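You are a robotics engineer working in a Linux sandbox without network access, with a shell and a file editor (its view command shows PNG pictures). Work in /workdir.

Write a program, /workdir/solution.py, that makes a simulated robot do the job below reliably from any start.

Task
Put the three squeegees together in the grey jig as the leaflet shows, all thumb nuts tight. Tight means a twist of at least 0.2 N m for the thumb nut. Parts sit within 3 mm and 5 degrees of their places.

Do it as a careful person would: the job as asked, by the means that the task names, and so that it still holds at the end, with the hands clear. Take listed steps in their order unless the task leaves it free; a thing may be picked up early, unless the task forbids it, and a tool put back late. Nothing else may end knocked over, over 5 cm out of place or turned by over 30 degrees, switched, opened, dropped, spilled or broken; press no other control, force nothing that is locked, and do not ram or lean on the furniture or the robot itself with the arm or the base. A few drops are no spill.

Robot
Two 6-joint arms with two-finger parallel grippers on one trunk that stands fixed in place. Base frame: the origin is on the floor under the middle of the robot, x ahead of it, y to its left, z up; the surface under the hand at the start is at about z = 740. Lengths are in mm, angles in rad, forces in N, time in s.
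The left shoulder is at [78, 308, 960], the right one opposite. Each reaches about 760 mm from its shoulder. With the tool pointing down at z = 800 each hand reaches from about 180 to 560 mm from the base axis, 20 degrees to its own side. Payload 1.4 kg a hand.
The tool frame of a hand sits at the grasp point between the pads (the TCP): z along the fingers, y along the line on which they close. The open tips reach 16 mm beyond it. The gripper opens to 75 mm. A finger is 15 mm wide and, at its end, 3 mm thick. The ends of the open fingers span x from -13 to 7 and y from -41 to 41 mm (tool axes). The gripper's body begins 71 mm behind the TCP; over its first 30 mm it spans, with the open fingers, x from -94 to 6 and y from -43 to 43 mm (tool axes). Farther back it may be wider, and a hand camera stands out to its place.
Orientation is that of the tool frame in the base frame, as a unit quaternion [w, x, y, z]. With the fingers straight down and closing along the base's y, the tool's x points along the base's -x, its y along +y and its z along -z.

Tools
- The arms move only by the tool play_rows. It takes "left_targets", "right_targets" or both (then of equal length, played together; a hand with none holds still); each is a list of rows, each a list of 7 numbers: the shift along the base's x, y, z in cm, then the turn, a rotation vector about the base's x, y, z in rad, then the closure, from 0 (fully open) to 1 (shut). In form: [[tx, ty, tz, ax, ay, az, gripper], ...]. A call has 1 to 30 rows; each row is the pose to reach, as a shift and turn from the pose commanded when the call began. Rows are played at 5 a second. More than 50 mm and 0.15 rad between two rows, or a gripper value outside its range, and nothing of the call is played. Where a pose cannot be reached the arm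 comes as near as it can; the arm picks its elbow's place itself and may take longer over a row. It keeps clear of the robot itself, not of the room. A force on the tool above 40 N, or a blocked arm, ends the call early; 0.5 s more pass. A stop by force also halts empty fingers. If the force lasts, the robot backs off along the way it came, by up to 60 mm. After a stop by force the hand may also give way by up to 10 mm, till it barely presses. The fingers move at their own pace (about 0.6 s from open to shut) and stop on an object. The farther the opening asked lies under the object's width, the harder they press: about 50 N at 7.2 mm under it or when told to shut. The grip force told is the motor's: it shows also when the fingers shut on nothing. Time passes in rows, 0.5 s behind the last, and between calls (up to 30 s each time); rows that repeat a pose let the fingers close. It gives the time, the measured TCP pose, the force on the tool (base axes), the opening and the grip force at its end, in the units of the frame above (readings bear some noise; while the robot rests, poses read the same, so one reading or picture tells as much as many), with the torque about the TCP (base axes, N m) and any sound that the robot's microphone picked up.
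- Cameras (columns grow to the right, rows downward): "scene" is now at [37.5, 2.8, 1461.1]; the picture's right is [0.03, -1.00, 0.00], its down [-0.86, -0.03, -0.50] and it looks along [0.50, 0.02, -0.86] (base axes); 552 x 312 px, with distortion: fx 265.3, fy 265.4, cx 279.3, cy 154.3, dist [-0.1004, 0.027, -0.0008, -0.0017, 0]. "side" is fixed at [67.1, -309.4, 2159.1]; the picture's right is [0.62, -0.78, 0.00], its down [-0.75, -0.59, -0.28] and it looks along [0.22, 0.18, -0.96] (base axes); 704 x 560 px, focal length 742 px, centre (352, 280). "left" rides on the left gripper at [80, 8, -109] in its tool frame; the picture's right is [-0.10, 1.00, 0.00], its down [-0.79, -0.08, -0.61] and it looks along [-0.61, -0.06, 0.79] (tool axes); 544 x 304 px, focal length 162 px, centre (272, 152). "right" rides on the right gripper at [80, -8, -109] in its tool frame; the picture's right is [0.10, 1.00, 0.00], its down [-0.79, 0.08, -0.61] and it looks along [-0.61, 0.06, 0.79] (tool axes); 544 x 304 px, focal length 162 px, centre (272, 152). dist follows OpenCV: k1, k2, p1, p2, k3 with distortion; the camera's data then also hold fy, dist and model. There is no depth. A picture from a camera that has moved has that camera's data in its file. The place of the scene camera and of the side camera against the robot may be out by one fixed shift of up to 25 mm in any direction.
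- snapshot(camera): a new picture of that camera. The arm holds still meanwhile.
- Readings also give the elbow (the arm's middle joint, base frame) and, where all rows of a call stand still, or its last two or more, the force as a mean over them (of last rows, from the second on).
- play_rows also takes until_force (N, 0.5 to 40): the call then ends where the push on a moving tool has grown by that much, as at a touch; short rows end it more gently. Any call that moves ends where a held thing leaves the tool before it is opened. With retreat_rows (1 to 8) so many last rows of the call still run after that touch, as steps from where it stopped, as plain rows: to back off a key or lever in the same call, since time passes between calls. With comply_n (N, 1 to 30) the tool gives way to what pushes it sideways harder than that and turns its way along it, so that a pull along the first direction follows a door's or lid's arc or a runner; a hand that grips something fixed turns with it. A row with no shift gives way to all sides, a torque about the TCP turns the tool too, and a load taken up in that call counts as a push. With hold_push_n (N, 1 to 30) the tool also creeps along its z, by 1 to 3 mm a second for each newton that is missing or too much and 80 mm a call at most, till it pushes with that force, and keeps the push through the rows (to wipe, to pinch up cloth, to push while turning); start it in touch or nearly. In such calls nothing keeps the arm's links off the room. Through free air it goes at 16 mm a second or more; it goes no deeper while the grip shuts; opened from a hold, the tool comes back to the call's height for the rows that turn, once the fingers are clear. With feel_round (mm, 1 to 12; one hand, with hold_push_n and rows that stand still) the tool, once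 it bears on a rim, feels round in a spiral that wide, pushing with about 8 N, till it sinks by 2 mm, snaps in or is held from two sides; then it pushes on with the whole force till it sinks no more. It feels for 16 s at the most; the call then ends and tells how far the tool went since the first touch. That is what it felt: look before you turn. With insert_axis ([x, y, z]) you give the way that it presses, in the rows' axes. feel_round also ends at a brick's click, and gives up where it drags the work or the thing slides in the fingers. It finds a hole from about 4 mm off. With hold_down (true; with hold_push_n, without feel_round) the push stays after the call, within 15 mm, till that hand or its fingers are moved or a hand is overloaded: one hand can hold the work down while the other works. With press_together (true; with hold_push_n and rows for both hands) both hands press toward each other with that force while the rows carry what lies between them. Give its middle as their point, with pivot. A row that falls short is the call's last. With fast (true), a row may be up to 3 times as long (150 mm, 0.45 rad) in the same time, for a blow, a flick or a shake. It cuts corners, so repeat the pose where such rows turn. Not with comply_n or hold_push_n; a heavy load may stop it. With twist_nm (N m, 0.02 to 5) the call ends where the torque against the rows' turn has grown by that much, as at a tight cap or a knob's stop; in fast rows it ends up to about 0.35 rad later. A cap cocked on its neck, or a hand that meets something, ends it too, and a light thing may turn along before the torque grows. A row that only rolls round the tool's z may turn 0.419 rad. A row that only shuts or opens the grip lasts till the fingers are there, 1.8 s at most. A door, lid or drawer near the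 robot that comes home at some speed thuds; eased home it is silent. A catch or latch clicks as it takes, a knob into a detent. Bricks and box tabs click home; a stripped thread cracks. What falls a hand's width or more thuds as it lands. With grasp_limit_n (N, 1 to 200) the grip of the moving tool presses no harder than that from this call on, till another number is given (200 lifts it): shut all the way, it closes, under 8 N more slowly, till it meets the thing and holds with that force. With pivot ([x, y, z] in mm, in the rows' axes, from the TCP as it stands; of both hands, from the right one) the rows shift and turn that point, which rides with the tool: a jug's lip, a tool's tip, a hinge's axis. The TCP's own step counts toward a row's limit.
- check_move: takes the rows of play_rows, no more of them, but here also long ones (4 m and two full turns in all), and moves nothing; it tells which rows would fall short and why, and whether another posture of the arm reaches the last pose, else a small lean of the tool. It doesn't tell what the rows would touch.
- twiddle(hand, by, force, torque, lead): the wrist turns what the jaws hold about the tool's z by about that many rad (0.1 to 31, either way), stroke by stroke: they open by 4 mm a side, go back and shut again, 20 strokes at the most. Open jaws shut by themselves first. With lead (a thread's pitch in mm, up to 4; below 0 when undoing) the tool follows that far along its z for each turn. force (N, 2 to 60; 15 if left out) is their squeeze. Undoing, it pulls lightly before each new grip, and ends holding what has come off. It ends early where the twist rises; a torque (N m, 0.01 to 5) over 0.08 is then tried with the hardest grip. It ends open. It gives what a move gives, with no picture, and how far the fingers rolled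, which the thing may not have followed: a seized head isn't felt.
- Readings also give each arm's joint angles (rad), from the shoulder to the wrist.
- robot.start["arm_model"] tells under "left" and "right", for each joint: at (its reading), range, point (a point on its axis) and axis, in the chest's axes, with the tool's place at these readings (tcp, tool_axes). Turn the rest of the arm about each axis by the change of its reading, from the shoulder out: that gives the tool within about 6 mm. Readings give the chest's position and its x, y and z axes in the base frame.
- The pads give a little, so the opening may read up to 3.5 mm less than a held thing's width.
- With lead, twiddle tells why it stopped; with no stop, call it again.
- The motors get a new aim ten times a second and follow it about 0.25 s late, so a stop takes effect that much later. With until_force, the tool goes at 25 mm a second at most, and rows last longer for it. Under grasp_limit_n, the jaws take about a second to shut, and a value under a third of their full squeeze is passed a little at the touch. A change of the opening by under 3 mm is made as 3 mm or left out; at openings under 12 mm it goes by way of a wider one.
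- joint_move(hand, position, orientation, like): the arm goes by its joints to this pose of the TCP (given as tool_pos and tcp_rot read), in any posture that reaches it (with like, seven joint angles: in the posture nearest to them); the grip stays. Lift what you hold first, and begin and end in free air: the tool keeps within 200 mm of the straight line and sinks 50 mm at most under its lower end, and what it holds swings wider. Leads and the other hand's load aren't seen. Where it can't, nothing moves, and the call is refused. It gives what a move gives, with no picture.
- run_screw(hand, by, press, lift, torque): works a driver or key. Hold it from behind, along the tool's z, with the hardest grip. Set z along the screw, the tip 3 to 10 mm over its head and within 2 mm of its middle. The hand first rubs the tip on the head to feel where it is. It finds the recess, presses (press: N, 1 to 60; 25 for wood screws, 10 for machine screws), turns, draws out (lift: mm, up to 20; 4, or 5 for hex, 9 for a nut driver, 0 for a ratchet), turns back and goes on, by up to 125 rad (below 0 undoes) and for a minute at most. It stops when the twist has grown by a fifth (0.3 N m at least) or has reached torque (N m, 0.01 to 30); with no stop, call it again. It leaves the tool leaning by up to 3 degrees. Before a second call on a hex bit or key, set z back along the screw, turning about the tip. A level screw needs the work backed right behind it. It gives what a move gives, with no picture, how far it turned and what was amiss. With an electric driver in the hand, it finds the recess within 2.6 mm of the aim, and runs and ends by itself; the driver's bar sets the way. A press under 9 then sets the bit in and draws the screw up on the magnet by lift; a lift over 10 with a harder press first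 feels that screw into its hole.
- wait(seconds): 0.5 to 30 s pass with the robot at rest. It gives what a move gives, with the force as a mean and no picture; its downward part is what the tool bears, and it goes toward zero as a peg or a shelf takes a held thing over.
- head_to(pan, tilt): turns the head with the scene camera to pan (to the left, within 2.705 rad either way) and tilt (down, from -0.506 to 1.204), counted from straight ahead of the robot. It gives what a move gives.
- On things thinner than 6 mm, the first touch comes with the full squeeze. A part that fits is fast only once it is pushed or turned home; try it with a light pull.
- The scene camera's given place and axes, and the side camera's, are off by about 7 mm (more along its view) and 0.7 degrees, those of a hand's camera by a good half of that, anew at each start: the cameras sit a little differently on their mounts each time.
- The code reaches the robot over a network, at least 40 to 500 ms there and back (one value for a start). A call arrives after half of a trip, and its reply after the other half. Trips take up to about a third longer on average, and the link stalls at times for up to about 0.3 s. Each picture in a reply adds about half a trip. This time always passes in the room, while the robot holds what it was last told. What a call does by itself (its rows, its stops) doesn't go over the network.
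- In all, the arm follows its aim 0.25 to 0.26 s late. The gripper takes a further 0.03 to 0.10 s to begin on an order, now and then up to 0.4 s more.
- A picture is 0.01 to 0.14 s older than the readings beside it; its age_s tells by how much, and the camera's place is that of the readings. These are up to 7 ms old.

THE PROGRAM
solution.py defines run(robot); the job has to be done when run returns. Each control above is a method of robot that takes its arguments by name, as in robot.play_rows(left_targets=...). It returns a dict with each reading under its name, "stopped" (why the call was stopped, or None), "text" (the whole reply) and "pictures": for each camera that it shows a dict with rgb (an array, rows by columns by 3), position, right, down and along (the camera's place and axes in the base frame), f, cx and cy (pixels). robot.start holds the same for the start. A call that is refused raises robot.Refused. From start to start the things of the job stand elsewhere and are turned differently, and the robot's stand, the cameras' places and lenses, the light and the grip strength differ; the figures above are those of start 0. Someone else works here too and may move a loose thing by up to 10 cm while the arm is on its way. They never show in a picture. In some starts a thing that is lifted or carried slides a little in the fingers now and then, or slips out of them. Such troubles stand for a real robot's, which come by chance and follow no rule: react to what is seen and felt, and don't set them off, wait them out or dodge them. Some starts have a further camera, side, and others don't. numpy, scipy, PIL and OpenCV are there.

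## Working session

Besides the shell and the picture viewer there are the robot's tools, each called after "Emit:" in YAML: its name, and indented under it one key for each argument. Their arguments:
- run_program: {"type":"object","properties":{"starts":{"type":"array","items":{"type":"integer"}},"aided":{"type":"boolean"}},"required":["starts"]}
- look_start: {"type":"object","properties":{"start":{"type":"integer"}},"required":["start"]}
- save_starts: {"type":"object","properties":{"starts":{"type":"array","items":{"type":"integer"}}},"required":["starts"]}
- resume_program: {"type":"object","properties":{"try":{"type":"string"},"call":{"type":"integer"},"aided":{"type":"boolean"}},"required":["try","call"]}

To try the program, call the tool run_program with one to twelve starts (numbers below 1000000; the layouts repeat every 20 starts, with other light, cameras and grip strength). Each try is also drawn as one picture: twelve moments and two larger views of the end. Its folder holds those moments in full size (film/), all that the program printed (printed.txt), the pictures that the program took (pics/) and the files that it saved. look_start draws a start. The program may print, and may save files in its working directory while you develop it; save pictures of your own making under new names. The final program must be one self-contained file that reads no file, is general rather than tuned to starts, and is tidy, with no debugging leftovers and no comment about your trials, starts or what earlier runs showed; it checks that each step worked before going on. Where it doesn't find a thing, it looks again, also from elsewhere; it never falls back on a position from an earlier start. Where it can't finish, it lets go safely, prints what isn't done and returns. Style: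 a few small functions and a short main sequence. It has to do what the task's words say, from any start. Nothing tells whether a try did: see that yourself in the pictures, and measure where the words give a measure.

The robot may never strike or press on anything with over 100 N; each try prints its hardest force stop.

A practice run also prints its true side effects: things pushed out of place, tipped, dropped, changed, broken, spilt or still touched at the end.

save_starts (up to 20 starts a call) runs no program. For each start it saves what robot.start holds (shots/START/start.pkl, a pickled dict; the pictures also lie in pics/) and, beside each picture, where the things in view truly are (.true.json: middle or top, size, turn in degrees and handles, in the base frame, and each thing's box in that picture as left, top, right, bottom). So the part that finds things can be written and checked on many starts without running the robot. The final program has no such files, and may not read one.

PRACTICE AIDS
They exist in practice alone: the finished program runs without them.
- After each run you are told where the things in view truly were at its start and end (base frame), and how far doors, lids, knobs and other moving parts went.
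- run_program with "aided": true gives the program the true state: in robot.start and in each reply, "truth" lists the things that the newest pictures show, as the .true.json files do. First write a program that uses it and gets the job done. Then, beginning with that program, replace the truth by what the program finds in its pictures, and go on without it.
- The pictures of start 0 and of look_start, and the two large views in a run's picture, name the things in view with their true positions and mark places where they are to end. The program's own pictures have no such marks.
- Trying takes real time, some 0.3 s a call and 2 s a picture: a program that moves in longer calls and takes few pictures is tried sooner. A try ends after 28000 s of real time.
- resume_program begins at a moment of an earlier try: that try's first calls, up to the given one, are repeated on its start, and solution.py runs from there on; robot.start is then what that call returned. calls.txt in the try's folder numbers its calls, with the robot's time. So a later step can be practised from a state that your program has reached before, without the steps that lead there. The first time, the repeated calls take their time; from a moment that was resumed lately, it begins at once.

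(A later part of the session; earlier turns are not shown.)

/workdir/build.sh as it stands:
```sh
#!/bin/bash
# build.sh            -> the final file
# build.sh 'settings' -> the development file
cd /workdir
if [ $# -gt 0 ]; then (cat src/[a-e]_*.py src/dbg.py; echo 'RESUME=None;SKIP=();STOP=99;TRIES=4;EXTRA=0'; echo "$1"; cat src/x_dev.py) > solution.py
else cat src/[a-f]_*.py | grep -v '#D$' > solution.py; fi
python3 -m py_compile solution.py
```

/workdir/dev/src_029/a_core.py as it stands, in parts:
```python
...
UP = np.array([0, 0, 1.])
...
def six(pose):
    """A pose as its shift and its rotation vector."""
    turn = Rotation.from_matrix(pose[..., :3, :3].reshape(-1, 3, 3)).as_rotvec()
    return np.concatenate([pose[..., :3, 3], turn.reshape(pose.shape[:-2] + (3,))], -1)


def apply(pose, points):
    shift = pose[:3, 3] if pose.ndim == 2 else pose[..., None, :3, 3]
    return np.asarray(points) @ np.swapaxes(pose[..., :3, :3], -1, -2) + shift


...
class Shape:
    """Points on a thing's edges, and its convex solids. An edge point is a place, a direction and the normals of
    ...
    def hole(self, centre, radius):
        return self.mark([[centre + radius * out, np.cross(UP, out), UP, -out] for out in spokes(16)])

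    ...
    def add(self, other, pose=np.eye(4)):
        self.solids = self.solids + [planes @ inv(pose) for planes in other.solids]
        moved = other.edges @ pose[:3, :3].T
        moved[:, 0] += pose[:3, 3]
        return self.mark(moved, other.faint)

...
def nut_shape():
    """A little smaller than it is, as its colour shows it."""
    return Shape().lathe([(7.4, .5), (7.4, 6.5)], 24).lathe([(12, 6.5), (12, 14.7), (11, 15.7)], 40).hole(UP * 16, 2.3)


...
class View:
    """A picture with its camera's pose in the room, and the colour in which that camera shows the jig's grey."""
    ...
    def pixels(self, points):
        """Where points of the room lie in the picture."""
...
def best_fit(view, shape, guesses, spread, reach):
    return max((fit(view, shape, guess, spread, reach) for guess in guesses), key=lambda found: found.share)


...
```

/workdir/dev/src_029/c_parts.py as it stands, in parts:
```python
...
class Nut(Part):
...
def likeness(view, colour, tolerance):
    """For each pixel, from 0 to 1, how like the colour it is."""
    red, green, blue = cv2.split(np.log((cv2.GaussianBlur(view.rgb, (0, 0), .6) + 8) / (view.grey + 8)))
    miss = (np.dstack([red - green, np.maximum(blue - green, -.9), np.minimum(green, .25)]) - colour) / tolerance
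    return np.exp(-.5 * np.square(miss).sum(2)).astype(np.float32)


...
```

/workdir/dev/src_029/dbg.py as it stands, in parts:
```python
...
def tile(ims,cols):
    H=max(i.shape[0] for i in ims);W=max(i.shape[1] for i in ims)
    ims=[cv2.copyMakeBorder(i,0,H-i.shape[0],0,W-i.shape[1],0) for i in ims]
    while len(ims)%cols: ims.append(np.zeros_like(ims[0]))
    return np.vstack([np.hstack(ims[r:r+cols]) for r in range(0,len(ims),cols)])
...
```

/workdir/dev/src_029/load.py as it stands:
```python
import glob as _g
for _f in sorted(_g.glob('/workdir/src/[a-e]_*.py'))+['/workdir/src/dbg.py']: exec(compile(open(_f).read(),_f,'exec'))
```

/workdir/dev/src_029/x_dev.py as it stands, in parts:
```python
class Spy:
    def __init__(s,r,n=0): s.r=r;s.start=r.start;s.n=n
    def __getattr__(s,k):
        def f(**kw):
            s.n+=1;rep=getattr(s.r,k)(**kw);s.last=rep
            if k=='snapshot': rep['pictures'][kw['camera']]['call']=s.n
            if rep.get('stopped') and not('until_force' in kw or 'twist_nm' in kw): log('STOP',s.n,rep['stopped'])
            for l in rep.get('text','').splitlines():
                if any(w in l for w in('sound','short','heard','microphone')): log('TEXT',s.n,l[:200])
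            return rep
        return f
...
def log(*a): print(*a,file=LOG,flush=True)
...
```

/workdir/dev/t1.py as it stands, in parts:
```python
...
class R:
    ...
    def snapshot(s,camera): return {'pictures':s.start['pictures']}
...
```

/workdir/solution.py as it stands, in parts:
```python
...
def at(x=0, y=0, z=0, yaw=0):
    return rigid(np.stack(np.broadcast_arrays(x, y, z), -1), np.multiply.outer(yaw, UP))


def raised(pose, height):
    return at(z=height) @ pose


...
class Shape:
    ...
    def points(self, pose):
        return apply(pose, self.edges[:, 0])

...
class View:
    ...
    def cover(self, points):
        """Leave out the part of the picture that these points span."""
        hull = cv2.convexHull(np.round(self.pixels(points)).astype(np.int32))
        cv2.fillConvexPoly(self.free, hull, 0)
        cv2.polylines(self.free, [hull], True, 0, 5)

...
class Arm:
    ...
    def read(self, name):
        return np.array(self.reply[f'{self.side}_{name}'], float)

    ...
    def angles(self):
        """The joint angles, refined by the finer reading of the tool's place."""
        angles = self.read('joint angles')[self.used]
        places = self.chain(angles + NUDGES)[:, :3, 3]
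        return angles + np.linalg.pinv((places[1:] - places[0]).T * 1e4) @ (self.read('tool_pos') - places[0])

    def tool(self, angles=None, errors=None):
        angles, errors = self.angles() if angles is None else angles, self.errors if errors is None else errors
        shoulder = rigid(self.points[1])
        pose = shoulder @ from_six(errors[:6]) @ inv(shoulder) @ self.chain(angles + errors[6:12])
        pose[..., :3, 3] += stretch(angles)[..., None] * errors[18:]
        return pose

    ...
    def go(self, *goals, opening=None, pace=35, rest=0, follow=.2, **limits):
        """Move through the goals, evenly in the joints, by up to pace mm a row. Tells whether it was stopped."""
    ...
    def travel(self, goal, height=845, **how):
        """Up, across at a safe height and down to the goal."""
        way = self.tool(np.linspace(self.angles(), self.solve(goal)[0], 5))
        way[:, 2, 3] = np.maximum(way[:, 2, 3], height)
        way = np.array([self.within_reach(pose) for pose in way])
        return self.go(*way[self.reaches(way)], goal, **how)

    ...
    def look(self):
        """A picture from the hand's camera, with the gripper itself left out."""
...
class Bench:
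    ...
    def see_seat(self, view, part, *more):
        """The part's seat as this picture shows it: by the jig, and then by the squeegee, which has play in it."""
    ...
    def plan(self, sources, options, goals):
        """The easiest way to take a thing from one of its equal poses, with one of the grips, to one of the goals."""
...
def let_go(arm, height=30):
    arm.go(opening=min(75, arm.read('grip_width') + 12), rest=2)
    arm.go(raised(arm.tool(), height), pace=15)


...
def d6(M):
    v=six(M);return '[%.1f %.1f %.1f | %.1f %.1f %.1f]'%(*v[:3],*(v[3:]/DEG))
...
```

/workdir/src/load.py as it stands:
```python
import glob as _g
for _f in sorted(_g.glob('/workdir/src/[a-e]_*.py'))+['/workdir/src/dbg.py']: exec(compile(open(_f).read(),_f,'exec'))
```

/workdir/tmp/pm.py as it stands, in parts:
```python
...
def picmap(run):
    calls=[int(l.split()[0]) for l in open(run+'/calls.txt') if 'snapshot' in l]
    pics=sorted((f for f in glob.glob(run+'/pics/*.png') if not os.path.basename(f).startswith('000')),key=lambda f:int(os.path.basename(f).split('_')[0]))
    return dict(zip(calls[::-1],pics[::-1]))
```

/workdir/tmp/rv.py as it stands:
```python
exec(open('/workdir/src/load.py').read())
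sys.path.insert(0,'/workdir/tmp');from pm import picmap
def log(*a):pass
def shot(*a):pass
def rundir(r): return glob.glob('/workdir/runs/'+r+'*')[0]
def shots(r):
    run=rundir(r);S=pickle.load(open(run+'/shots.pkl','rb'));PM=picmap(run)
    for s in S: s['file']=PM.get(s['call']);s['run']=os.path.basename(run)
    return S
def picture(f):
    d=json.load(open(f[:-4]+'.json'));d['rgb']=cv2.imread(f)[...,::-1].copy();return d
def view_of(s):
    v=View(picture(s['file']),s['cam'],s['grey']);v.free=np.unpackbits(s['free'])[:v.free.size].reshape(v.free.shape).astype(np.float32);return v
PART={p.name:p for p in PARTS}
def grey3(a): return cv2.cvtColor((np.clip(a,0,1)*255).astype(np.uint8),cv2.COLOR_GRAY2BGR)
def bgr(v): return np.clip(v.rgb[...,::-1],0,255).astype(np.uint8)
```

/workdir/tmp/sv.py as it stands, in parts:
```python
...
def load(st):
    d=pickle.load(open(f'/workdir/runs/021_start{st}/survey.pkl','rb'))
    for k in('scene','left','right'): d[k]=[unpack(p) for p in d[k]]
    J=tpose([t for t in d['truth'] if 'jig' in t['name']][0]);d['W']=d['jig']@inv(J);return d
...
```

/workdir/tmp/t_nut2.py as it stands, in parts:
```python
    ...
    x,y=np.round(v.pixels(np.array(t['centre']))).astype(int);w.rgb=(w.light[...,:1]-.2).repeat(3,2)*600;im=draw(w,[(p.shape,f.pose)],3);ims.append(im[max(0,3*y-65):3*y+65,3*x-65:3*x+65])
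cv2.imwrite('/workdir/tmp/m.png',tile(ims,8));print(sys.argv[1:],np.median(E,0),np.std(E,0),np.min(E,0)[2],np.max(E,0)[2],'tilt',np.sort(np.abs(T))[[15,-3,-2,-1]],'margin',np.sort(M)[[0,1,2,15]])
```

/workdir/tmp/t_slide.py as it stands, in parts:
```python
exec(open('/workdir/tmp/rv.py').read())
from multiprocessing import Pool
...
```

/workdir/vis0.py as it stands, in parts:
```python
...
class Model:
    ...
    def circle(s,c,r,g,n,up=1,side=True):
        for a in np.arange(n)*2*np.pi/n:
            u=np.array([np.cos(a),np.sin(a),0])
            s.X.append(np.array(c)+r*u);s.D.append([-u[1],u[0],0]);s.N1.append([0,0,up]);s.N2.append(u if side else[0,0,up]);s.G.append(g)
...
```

```bash
cd /workdir && grep "^cal" runs/029_start100/log.txt | cut -c1-250; sed -n '/CHECKPOINT 657/,$p' runs/029_start100/log.txt | head -32 | cut -c1-260; python3 - <<'EOF'
import pickle,re,numpy as np
O=pickle.load(open('runs/030_start0/cm.pkl','rb'))
for yaw,y,r in O:
    if yaw in(-60,) : print(yaw,y,r['text'][28:220])
EOF
```

```text
cal left 14 1.18 1.0 [-8.26  5.41  3.14] [ 0.78 -0.24  0.43 -1.08  0.42 -0.07 -1.31 -2.29  1.19] [-0.1  -2.78 -8.09] [-0.48  0.33 -0.09]
cal right 15 0.77 1.0 [11.93  6.47  0.95] [-0.63 -0.68  0.26  0.61  0.35  0.78  0.87  1.28  1.19] [ 0.39  1.88 -4.08] [-2.6  -1.38 -0.9 ]
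CHECKPOINT 657
== place short squeegee's right nut t 943.9
jig (360.9 -37.3 740.0 y-90.8 t0.1 0.0) 0.78
  spotted (502.0 396.0 749.0 y0.0 t0.0 0.0) 0.68
   ~665 examine short squeegee's right nut 1.0 [-0.5 -0.7 -4.2 | -3.8 -4.5 122.3] (501.5 395.3 744.8 y122.3 t-4.7 0.9)
 plan left (499.7 394.5 764.8 y22.3 t-0.0 -0.0) (254.1 -64.4 795.8 y-50.8 t0.1 -0.1) 0.0
   ~667 pick short squeegee's right nut 0.98 [-0.6 0.7 0.0 | 0.0 -0.0 -0.0] 
   ~669 pick short squeegee's right nut 0.97 [0.6 -0.2 0.0 | -0.1 -0.1 0.0] 
  lowered [0.3 0.1 1.2 | 0.1 0.0 -0.0] [-2.  -0.4  1.8] None
  gripped 1.2 24.8 [-0.0 1.5 -1.2 | 0.2 -0.1 0.0]
   ~674 hold short squeegee's right nut 0.42 [-1.5 0.7 -1.1 | -0.2 3.2 0.0] 
   ~674 slid short squeegee's right nut 0.71 [0.9 0.3 -5.3 | -0.2 9.0 0.0] 
   ~674 jig  0.75 [1.6 1.9 -0.7 | 0.4 -0.4 -0.3] 
   ~674 seat  0.68 [-0.0 -0.1 -0.2 | -0.0 -0.0 -0.3] 
  line (0, 0) 1.27 26.5 [-0.1 1.3 26.5 | -0.5 9.4 0.6]
   ~676 hold short squeegee's right nut 0.5 [-2.7 -0.2 -0.6 | 0.1 1.1 -0.0] 
   ~676 jig  0.72 [2.0 -1.0 1.5 | -0.2 -0.3 -0.0] 
   ~676 seat  0.57 [0.2 -0.0 -0.1 | -0.0 -0.0 -0.1] 
  line (0, 0) 6.61 17.7 [-5.9 2.4 17.8 | 0.6 -7.5 -0.2]
   ~678 hold short squeegee's right nut 0.42 [-2.1 -0.3 -0.7 | 0.1 1.8 -0.0] 
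   ~678 slid short squeegee's right nut 0.57 [-0.2 0.5 -3.8 | -0.2 8.2 0.0] 
   ~678 jig  0.71 [-2.4 0.6 -1.9 | 0.1 0.3 0.1] 
   ~678 seat  0.64 [-0.0 -0.1 -0.2 | -0.0 -0.0 -0.4] 
  line (0, 0) 3.45 16.7 [3.5 -1.0 16.7 | -0.5 6.6 0.2]
   ~680 hold short squeegee's right nut 0.47 [-2.6 -0.3 -0.7 | 0.1 1.3 -0.0] 
   ~680 slid short squeegee's right nut 0.57 [-0.2 -0.2 0.1 | 0.1 49.4 -0.0] 
   ~680 jig  0.69 [2.7 -1.4 2.3 | -0.0 -0.2 -0.3] 
   ~680 seat  0.56 [0.1 -0.4 -0.0 | -0.0 -0.0 -0.5] 
  line (0, 0) 2.54 18.2 [-1.2 2.0 18.2 | 0.3 41.6 0.4]
TEXT 681 left hand out of reach, approached as far as the arm can: row 4 (row 4: the arm would meet the robot's body; short by 1.0 mm and 0.052 rad)
   ~682 hold short squeegee's right nut 0.33 [-0.9 -0.1 0.2 | 0.0 -2.4 0.0] 
   ~682 slid short squeegee's right nut 0.61 [0.4 -0.2 2.0 | 0.0 45.7 -0.0] 
-60 -140 row 1, 2, 3, 4, 5, 6, 7, 14, 15, 16, 17, 18, 19, 20, 21 (row 1: the arm can't take that pose from this posture; short by 42.0 mm and 0.07 rad; no clear posture reaches the last pose from here)
-60 -100 row 14, 15, 16, 17, 18, 19, 20, 21 (row 14: the arm would meet the robot's body; short by 12.0 mm and 0.0 rad; no clear posture reaches the last pose from here)
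-60 -60 row 14, 15, 16, 17, 18, 19, 20, 21 (row 14: the arm would meet the robot's body; short by 11.0 mm and 0.0 rad; no clear posture reaches the last pose from here)
-60 -20 row 14, 15, 16, 17, 18, 19, 20, 21 (row 14: the arm would meet the robot's body; short by 12.0 mm and 0.0 rad; no clear posture reaches the last pose from here)
-60 20 row 14, 15, 16, 17, 18, 19, 20, 21 (row 14: the arm would meet the robot's body; short by 12.0 mm and 0.0 rad; no clear posture reaches the last pose from here)
-60 60 row 14, 15, 16, 17, 18, 19, 20, 21 (row 14: the arm would meet the robot's body; short by 12.0 mm and 0.0 rad; no clear posture reaches the last pose from here)
-60 100 row 14, 15, 16, 17, 18, 19, 20, 21 (row 14: the arm would meet the robot's body; short by 12.0 mm and 0.0 rad; no clear posture reaches the last pose from here)
-60 140 row 14, 15, 16, 17, 18, 19, 20, 21 (row 14: the arm would meet the robot's body; short by 12.0 mm and 0.0 rad; no clear posture reaches the last pose from here)
-60 180 row 14, 15, 16, 17, 18, 19, 20, 21 (row 14: the arm would meet the robot's body; short by 12.0 mm and 0.0 rad; no clear posture reaches the last pose from here)
```

```bash
cd /workdir && cat > tmp/exp2.py <<'EOF'
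OFF=[(0,0),(3,0),(0,3),(-3,0),(0,-4),(3,3)]*3
def rel(bench,arm,part,seat,hold): return d6(inv(seat)@arm.tool()@hold)
def insert(bench, part, plan, hold):
    arm, twin = plan.arm, inv(bench.jig @ part.seat) @ plan.goal
    arm.travel(raised(plan.goal @ inv(hold), 30))
    off=OFF.pop(0)
    for _ in range(2):
        view=arm.look()
        view.cover(part.shape.points(arm.tool()@hold))
        seat = bench.see_seat(view, part) @ twin
        arm.go(raised(seat@at(*off), 18) @ inv(hold))
    log('  FEEL off',off,rel(bench,arm,part,seat,hold))
    for k in range(3):
        t=arm.reply['clock']
        arm.go(rest=10,hold_push_n=8,feel_round=5,insert_axis=[0,0,-1])
        log('  FELT',round(arm.reply['clock']-t,1),rel(bench,arm,part,seat,hold),arm.read('contact_force'),arm.reply['stopped'],{k:v for k,v in arm.reply.items() if not k.startswith(('left_','right_','chest','head')) and k not in('text','pictures','truth','clock','stopped')})
        view=arm.look();view.cover(part.shape.points(arm.tool()@hold))
        seat = bench.see_seat(view, part) @ twin
        log('  SEEN',rel(bench,arm,part,seat,hold))
        if (inv(seat)@arm.tool()@hold)[2,3]<10: break
        arm.aim=arm.angles()
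        arm.go(raised(seat,18)@inv(hold),pace=10)
    arm.aim=arm.angles()
    let_go(arm)
    r=bench.robot.snapshot(camera=arm.side)
    log('  TRUTH',[(t['centre'],t['tilt']) for t in r['truth'] if 'nut' in t['name'] and t['centre'][2]>775])
EOF
./build.sh "RESUME=('028_start1',414);SKIP=(13,15,17,19,21,23,24)" && python3 - <<'EOF'
s=open('/workdir/solution.py').read()
s=s.replace("class Spy:",open('/workdir/tmp/exp2.py').read()+"class Spy:")
open('/workdir/solution.py','w').write(s)
EOF
```

```text
(no output)
```

Emit:
resume_program:
  try: "028_start1"
  call: 414
  aided: true

```text
start 1: the program ran to its end; ended at 1037 s after 150 calls; force stops 0; side effects: none; picture: runs/031_start1/film.png
truly, at the start (base frame, mm): squeegee jig middle [450.0, 50.0, 752.0], turned -90.0 degrees; long squeegee handle middle [576.0, 360.0, 766.0], turned -95.0 degrees; orange squeegee rubber middle [587.0, -223.0, 760.0], turned -87.0 degrees; long clamp bar middle [384.0, -235.0, 759.0], turned -87.0 degrees; medium squeegee handle middle [489.0, 367.0, 766.0], turned -95.0 degrees; green squeegee rubber middle [519.0, -227.0, 760.0], turned -87.0 degrees; medium clamp bar middle [334.0, -238.0, 759.0], turned -87.0 degrees; short squeegee handle middle [402.0, 375.0, 766.0], turned -95.0 degrees; blue squeegee rubber middle [451.0, -231.0, 760.0], turned -87.0 degrees; short clamp bar middle [284.0, -241.0, 759.0], turned -87.0 degrees; thumb nut middle [367.0, 484.0, 757.0], turned 55.0 degrees; thumb nut middle [332.0, 377.0, 757.0], turned -73.0 degrees; thumb nut middle [495.0, 478.0, 757.0], turned -47.0 degrees; thumb nut middle [293.0, 330.0, 757.0], turned 109.0 degrees; thumb nut middle [396.0, 257.0, 757.0], turned 120.0 degrees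; thumb nut middle [347.0, 246.0, 752.0], turned 173.0 degrees
truly, at the end (base frame, mm): squeegee jig middle [375.0, 47.0, 752.0], turned -89.0 degrees; long squeegee handle middle [475.0, 49.0, 773.0], turned -89.0 degrees; orange squeegee rubber middle [451.0, 48.0, 768.0], turned -89.0 degrees; long clamp bar middle [460.0, 48.0, 774.0], turned -88.0 degrees; medium squeegee handle middle [380.0, 47.0, 773.0], turned -89.0 degrees; green squeegee rubber middle [357.0, 46.0, 768.0], turned -89.0 degrees; medium clamp bar middle [365.0, 46.0, 774.0], turned -89.0 degrees; short squeegee handle middle [284.0, 45.0, 773.0], turned -89.0 degrees; blue squeegee rubber middle [260.0, 45.0, 768.0], turned -89.0 degrees; short clamp bar middle [270.0, 45.0, 774.0], turned -89.0 degrees; thumb nut middle [268.0, 75.0, 791.0], turned -33.0 degrees; thumb nut middle [267.0, 32.0, 785.0], turned -132.0 degrees; thumb nut middle [328.0, 27.0, 769.0], turned 91.0 degrees; thumb nut middle [45.0, 194.0, 54.0], turned -1.0 degrees; thumb nut middle [396.0, 257.0, 757.0], turned 120.0 degrees; thumb nut middle [300.0, -49.0, 764.0], turned -139.0 degrees
NOT DONE the short squeegee's right nut does not sit in its place
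real 792 cpu 16
```

```bash
cd /workdir; grep -v "^   ~" runs/031_start1/log.txt | grep -v "^jig\|spotted\|lowered\|CHECKP" | cut -c1-420
```

```text
== place short squeegee's left nut t 658.9
 plan left (361.1 500.9 771.6 y40.1 t-0.0 -0.0) (266.9 89.8 796.0 y-48.7 t-0.0 0.0) 0.0
  gripped 0.6 24.3 [-0.5 -0.2 -0.5 | -0.0 -0.0 -0.0]
  FEEL off (0, 0) [-0.6 -0.0 17.6 | 0.2 0.2 -0.1]
  FELT 18.3 [0.3 1.7 5.2 | -0.3 2.8 0.2] [-3.2  2.6  7.7] None {"left joints allow a turn about the tool's z of": [2.094, -2.094], 'the left tool went since the first touch': [0.9, 0.0, -0.6]}
  SEEN [-0.5 0.1 6.1 | -0.7 2.8 -0.2]
  TRUTH [([269.0, 75.0, 791.0], 0)]
== place short squeegee's right nut t 716.2
 plan left (489.8 495.9 773.2 y79.9 t-0.0 -0.0) (268.4 29.9 796.0 y-48.8 t-0.0 0.0) 0.03
  gripped 0.8 24.7 [0.2 2.6 0.2 | -0.0 0.5 -0.2]
  FEEL off (3, 0) [4.2 0.1 18.1 | 0.0 0.0 -0.1]
  FELT 17.7 [2.8 0.1 12.5 | 0.6 -1.3 -0.0] [ 0.3 -1.7  8. ] None {"left joints allow a turn about the tool's z of": [2.269, -1.92], 'the left tool went since the first touch': [-1.0, 0.7, 0.1]}
  SEEN [4.8 0.5 13.0 | 0.7 -1.6 0.2]
  FELT 17.4 [-7.4 -2.1 13.1 | 0.1 -0.5 -0.1] [ 1.  -2.1  7. ] None {"left joints allow a turn about the tool's z of": [2.269, -1.92], 'the left tool went since the first touch': [-1.1, 0.5, -0.3]}
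  SEEN [-6.6 -1.1 12.5 | 0.3 -0.6 -0.2]
  FELT 17.7 [-6.8 1.0 12.5 | -2.7 2.3 0.6] [-2.7 -0.2  6.2] None {"left joints allow a turn about the tool's z of": [2.094, -2.094], 'the left tool went since the first touch': [1.1, 1.1, 0.2]}
  SEEN [-8.6 -1.4 13.2 | -3.2 2.9 0.4]
  TRUTH [([268.0, 75.0, 791.0], 0), ([283.0, 19.0, 789.0], 50)]
TROUBLE the short squeegee's right nut does not sit in its place
== place short squeegee's right nut t 817.5
 plan left (286.5 346.2 771.4 y-0.1 t0.0 -0.0) (267.8 30.0 796.0 y-48.8 t0.0 -0.0) 0.0
  gripped 0.4 24.3 [-1.1 -0.1 -0.6 | -0.1 0.2 -0.2]
  FEEL off (0, 3) [-2.0 0.4 20.7 | -0.5 0.4 -0.1]
STOP 500 stopped in row 10 (left hand): it sank and bears again, or is held from two sides; the commanded pose is now the measured one
  FELT 3.1 [-3.0 -1.8 14.9 | -1.1 0.4 0.2] [-0.2  0.   0.5] stopped in row 10 (left hand): it sank and bears again, or is held from two sides; the commanded pose is now the measured one {"left joints allow a turn about the tool's z of": [2.269, -1.92], 'the left tool went since the first touch': [-1.1, -0.3, -6.2], 'stopped in row 10 (left hand)': 'it sank and bears again, or is held from two sides; the commanded pos
  SEEN [-2.5 -0.8 14.6 | -0.9 0.3 0.3]
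  FELT 17.7 [-0.9 1.3 13.8 | 0.3 -1.4 0.2] [ 0.9 -2.1  8.1] None {"left joints allow a turn about the tool's z of": [2.269, -1.92], 'the left tool went since the first touch': [-0.9, 0.6, 0.0]}
  SEEN [0.4 1.4 14.6 | 0.3 -1.6 0.2]
  FELT 17.4 [-7.4 0.2 14.6 | 0.6 -0.2 -0.1] [ 2.8 -1.3 10.2] None {"left joints allow a turn about the tool's z of": [2.269, -1.92], 'the left tool went since the first touch': [-0.9, 0.8, -0.2]}
  SEEN [-6.8 1.2 14.3 | 0.7 -0.4 -0.2]
  TRUTH [([268.0, 75.0, 791.0], 0), ([290.0, 23.0, 785.0], 0), ([244.0, 15.0, 784.0], 97)]
TROUBLE the short squeegee's right nut does not sit in its place
== place short squeegee's right nut t 899.7
 stopover left (343.7 257.8 765.1 y-97.2 t-0.0 20.8) (300.3 -37.9 755.5 y-48.8 t0.0 -0.0) (295.7 -32.6 774.5 y-48.8 t0.0 -30.0) 1.19
  gripped 0.8 25.1 [0.5 -0.0 -0.0 | 0.2 -0.0 0.1]
TROUBLE the short squeegee's right nut cannot be taken as it lies
== place short squeegee's right nut t 938.7
 plan left (326.7 393.1 770.0 y10.4 t-0.0 -0.0) (267.6 30.0 795.9 y-48.8 t0.0 -0.0) 0.0
  gripped 0.4 24.7 [0.4 0.3 -0.5 | -0.2 0.0 -0.1]
  FEEL off (-3, 0) [-2.4 0.6 17.8 | 0.0 0.0 -0.0]
  FELT 17.9 [-4.3 1.1 11.6 | 0.8 -1.6 -0.1] [ 0.5 -0.5  5.6] None {"left joints allow a turn about the tool's z of": [2.269, -1.92], 'the left tool went since the first touch': [-0.6, 0.7, -0.1]}
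  SEEN [-3.1 0.7 12.1 | 0.9 -2.0 -0.0]
  FELT 17.7 [-8.9 -1.6 12.0 | -1.1 0.3 0.3] [ 0.5 -1.4  7.9] None {"left joints allow a turn about the tool's z of": [2.269, -1.92], 'the left tool went since the first touch': [-1.5, 0.0, -0.2]}
  SEEN [-8.8 -2.7 12.0 | -1.3 0.2 0.1]
STOP 558 stopped in row 10 (left hand): it sank and bears again, or is held from two sides; the commanded pose is now the measured one
  FELT 14.7 [-12.3 9.0 -0.2 | -0.5 2.1 -0.0] [0.5 0.4 1.5] stopped in row 10 (left hand): it sank and bears again, or is held from two sides; the commanded pose is now the measured one {"left joints allow a turn about the tool's z of": [2.094, -2.094], 'the left tool went since the first touch': [3.0, 9.5, -12.9], 'stopped in row 10 (left hand)': 'it sank and bears again, or is held from two sides; the commanded pose
  SEEN [-13.6 9.8 -0.9 | -0.3 2.4 0.0]
TEXT 560 heard: thud
TEXT 561 heard: thud
  TRUTH [([268.0, 75.0, 791.0], 0), ([267.0, 32.0, 785.0], 0)]
TROUBLE the short squeegee's right nut does not sit in its place
```

```bash
cd /workdir && cat > tmp/t_n.py <<'EOF'
exec(open('/workdir/tmp/rv.py').read())
ims=[]
for r in ('029_start100','029_start107','028_start1'):
    S=[s for s in shots(r) if s['tag']=='hold' and 'nut' in s['name']]
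    seen=set()
    for s in S:
        if s['name'] in seen: continue
        seen.add(s['name']);v=view_of(s);c=v.pixels(apply(s['guess'],[0,0,10.])).astype(int)
        sl=(slice(c[1]-28,c[1]+28),slice(c[0]-28,c[0]+28))
        a=cv2.resize(bgr(v)[sl],None,fx=3,fy=3,interpolation=cv2.INTER_CUBIC);b=cv2.resize(grey3(likeness(v,Nut.colour,Nut.tolerance)/.35)[sl],None,fx=3,fy=3,interpolation=0)
        cv2.putText(a,'%s %.2f'%(r[-3:],s['share']),(2,12),0,.45,(0,255,255));ims.append(np.vstack([a,b]))
cv2.imwrite('tmp/m.png',tile(ims,7));print(len(ims))
EOF
python3 tmp/t_n.py
```

```text
13
```

View /workdir/tmp/m.png

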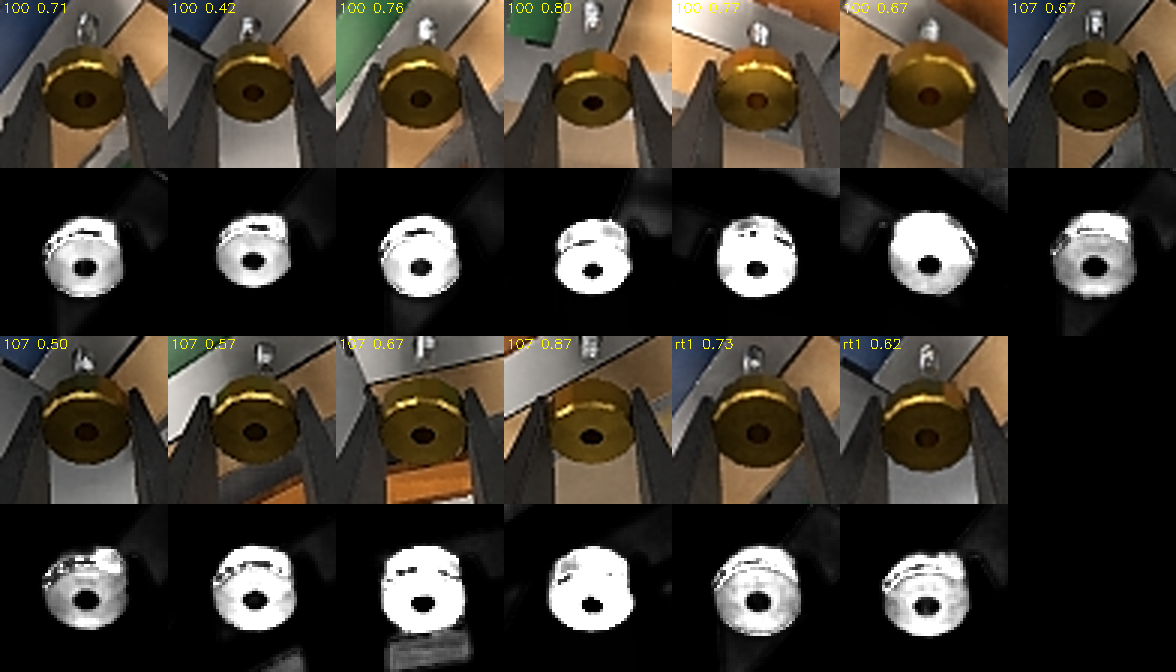

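```bash
cd /workdir && cat > tmp/t_n2.py <<'EOF'
exec(open('/workdir/tmp/rv.py').read())
def nfit(v,guesses,spread,reach,tol,shape):
    plain, yellow = copy(v), np.minimum(likeness(v, Nut.colour, tol) / .35, 1)
    plain.light = np.dstack([.2 + .3 * cv2.GaussianBlur(yellow, (0, 0), .6)] * 2)
    return best_fit(plain,shape,guesses,spread,reach)
N=nut_shape();H=Shape().hole(UP*16,2.6)
for r in ('029_start100','029_start107','028_start1'):
    S=[s for s in shots(r) if s['tag'] in('hold','pick') and 'nut' in s['name']]
    groups=[]
    for s in S:
        if s['tag']=='pick':
            if not groups or groups[-1][1]: groups.append([s,[]])
        else: groups[-1][1].append(s)
    for p,G in groups:
        if len(G)<4: continue
        R=[]
        for s in G[:25]:
            v=view_of(s);g=s['guess'];sp=(3,1,.01,.001,.001,.001)
            a=nfit(v,[g],sp,4,Nut.tolerance,N);b=nfit(v,[g],sp,4,(.13,.2,3),N);c=nfit(v,[b.pose],sp,2.5,(.13,.2,3),H)
            R.append([*six(inv(g)@a.pose)[:2],a.share,*six(inv(g)@b.pose)[:2],b.share,*six(inv(g)@c.pose)[:2],c.share])
        R=np.array(R);print(r[-3:],G[0]['call'],len(R),np.round(R.mean(0),1),np.round(R.std(0),1)[[0,1,3,4,6,7]])
EOF
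python3 tmp/t_n2.py
```

```text
100 496 25 [1.1 1.  0.8 0.9 0.6 0.7 0.4 0.4 0.6] [0.1 0.1 0.2 0.1 0.  0.1]
100 674 25 [-1.1 -0.5  0.4 -0.4 -0.3  0.4 -1.7 -0.1  0.4] [0.7 0.5 0.7 0.5 0.1 0.2]
100 840 9 [ 0.3  0.8  0.5  0.2  0.3  0.8  0.1 -0.   0.8] [0.1 0.1 0.  0.1 0.2 0.2]
100 966 23 [ 0.7  0.6  0.6  0.4  0.2  0.6 -0.3 -0.3  0.8] [0.2 0.2 0.3 0.3 0.4 0.2]
100 1121 15 [0.6 0.2 0.8 0.6 0.1 0.9 0.6 0.1 1. ] [0.1 0.2 0.1 0.1 0.1 0.1]
100 1259 6 [ 1.1 -0.1  0.5  1.  -0.1  0.6  0.3 -0.2  1. ] [0.5 0.2 0.5 0.1 0.  0.1]
100 1407 25 [ 0.5 -0.1  0.6 -0.   0.2  0.5 -0.4  0.5  1. ] [0.6 0.2 0.5 0.1 0.1 0.1]
100 1584 18 [ 0.5 -0.   0.6 -0.3  0.3  0.5 -0.5  0.5  1. ] [0.6 0.3 0.7 0.2 0.2 0.2]
107 588 10 [0.6 0.9 0.6 0.5 0.4 0.6 0.1 0.1 0.7] [0.2 0.1 0.2 0.2 0.2 0.2]
107 713 6 [-1.   0.9  0.5 -1.2  0.2  0.7 -1.3 -0.2  1. ] [0.4 0.2 0.  0.1 0.1 0. ]
107 849 6 [-0.4  0.   0.6 -0.5 -0.   0.7 -1.  -0.   0.9] [0.3 0.3 0.2 0.2 0.1 0.3]
107 965 25 [-0.3  0.2  0.6 -1.   0.1  0.6 -1.2 -0.   1. ] [0.3 0.2 0.2 0.1 0.3 0.1]
107 1143 25 [-0.5  0.3  0.6 -1.  -0.   0.7 -0.6  0.1  1. ] [0.5 0.3 0.3 0.1 0.2 0.1]
107 1303 6 [-0.2 -0.1  0.6 -0.3 -0.1  0.5  0.1 -0.5  1. ] [0.  0.  0.  0.1 0.2 0.1]
107 1337 6 [-0.6  0.1  0.7 -0.7  0.2  0.6 -0.2 -0.3  1. ] [0.1 0.  0.1 0.1 0.1 0. ]
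107 1374 5 [-1.5  0.1  0.9 -1.6  0.1  0.9 -1.7 -0.3  1. ] [0.1 0.1 0.  0.  0.  0. ]
rt1 429 6 [0.6 0.7 0.8 0.4 0.3 0.8 0.  0.1 0.7] [0.2 0.1 0.2 0.1 0.2 0.2]
```

```bash
cd /workdir && ls runs/029_start105/film | tr '\n' ' '; ls runs/029_start105/pics | grep scene | grep png | tr '\n' ' '; sed -n 222,236p runs/029_start105/calls.txt | tr '\n' ';'; python3 - <<'EOF'
import cv2,glob
fs=sorted(glob.glob('/workdir/runs/029_start100/film/*.png'));print(cv2.imread(fs[-1]).shape)
a=cv2.imread(fs[-1]);b=cv2.imread(sorted(glob.glob('/workdir/runs/029_start105/film/*.png'))[-1])
import numpy as np
h=min(a.shape[0],b.shape[0]);cv2.imwrite('/workdir/tmp/m.png',np.hstack([a[:h],b[:h]]))
EOF
```

```text
00_0s.png 01_58s.png 02_123s.png 03_166s.png 04_275s.png 05_393s.png 06_550s.png 07_659s.png 08_906s.png 09_939s.png 10_1079s.png 11_1201s.png 000_scene.png 005_scene.png 046_scene.png 048_scene.png 087_scene.png 090_scene.png 119_scene.png 122_scene.png 124_scene.png 160_scene.png 162_scene.png 215_scene.png 217_scene.png 222_scene.png 241_scene.png 243_scene.png 263_scene.png 265_scene.png 279_scene.png 291_scene.png 387_scene.png 389_scene.png 403_scene.png 414_scene.png 513_scene.png 515_scene.png 526_scene.png 537_scene.png 222 270.2 s play_rows;223 270.2 s snapshot;224 271.1 s play_rows;225 273.1 s play_rows;226 274.6 s play_rows;227 276.0 s play_rows;228 280.8 s play_rows;229 280.9 s snapshot;230 282.2 s play_rows;231 283.4 s play_rows;232 286.8 s play_rows;233 287.9 s head_to;234 288.0 s snapshot;235 290.3 s head_to;236 290.4 s snapshot;(400, 640, 3)
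```

```bash
cd /workdir && python3 - <<'EOF'
import cv2,glob,numpy as np,sys
sys.path.insert(0,'tmp');from pm import picmap
PM=picmap('/workdir/runs/029_start105')
R=lambda f,s=(640,400):cv2.resize(cv2.imread(f),s)
a=np.hstack([R(sorted(glob.glob('runs/029_start100/film/*.png'))[-1]),R('runs/029_start105/film/04_275s.png')])
b=np.hstack([R(PM[229],(640,360)),R(PM[234],(640,360))])
cv2.imwrite('tmp/m.png',np.vstack([a,b]))
import json;print({k:v for k,v in json.load(open(PM[229][:-4]+'.json')).items() if k in('position','along')})
EOF
```

```text
{'position': [248.1, 209.9, 948.6], 'along': [0.3691, -0.5396, -0.7567]}
```

View /workdir/tmp/m.png

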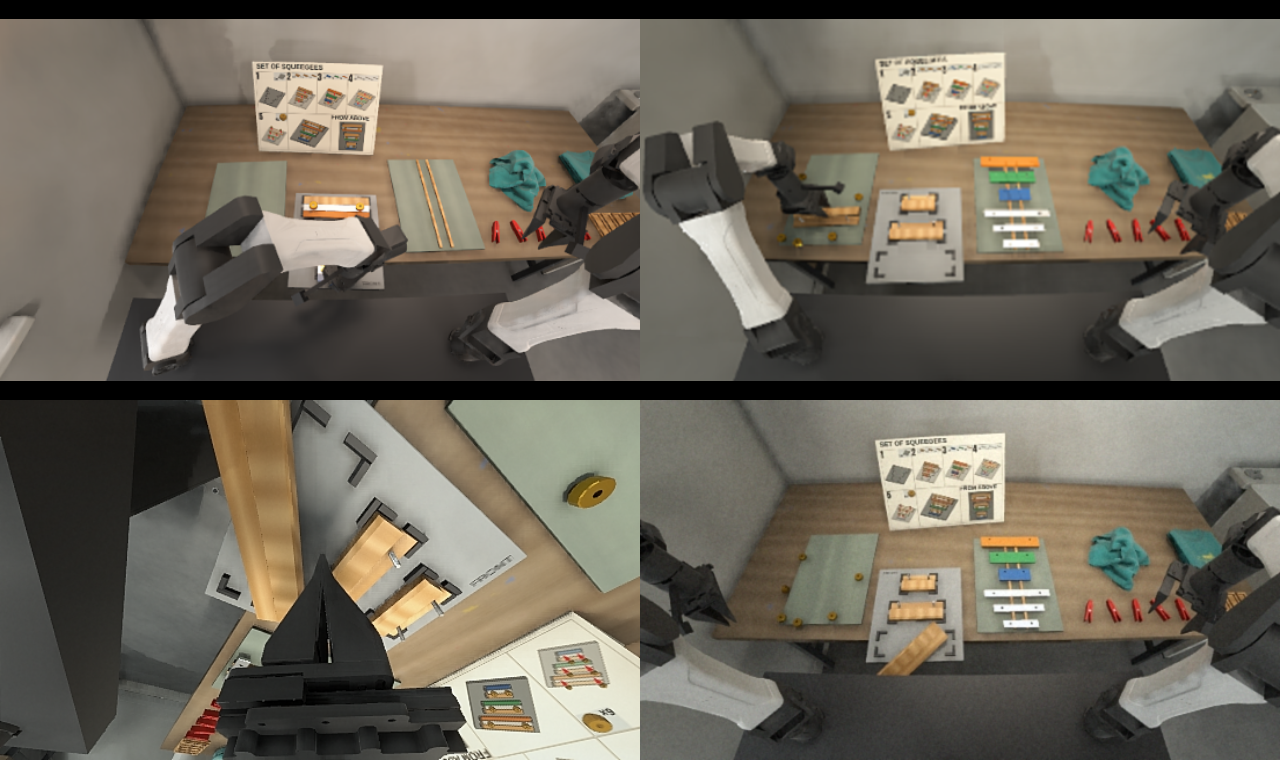

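```bash
cd /workdir && cat > tmp/t_b.py <<'EOF'
exec(open('/workdir/tmp/rv.py').read())
st=pickle.load(open('runs/029_start105/state_184.pkl','rb'));m=st['start']['arm_model']['left'];print(np.array(m['point'])+st['start']['chest position'])
PM=picmap('/workdir/runs/029_start105')
def box(x,z0,z1,Y): return np.array([[x,y,z] for z in (z0,z1) for y in np.linspace(-Y,Y,60)]+[[xx,s*Y,z1] for s in(-1,1) for xx in np.linspace(-100,x,20)])
ims=[]
for f in (PM[234],PM[229],'start0/pics/000_side.png'):
    v=View(picture(f));im=cv2.resize(bgr(v),None,fx=1.2,fy=1.2)
    im=(255*(im/255.)**.6).astype(np.uint8)
    for B,c in ((box(*map(float,sys.argv[1:5])),(0,0,255)),):
        for p in v.pixels(B): cv2.circle(im,tuple(np.round(p*1.2).astype(int)),1,c,-1)
    ims.append(im)
cv2.imwrite('tmp/m.png',tile([np.vstack([ims[0][:,:650],ims[1][:,:650]]),ims[2][:,:600]],2))
EOF
python3 tmp/t_b.py 165 800 890 400
```

```text
[[  59.7  300.1  919.1]
 [  79.4  296.7  960. ]
 [  79.4  296.7  960. ]
 [ 150.7  284.5 1213.9]
 [ 399.   242.1 1201.8]
 [ 438.5  235.3 1128.1]
 [ 399.9  241.8 1092.5]]
```

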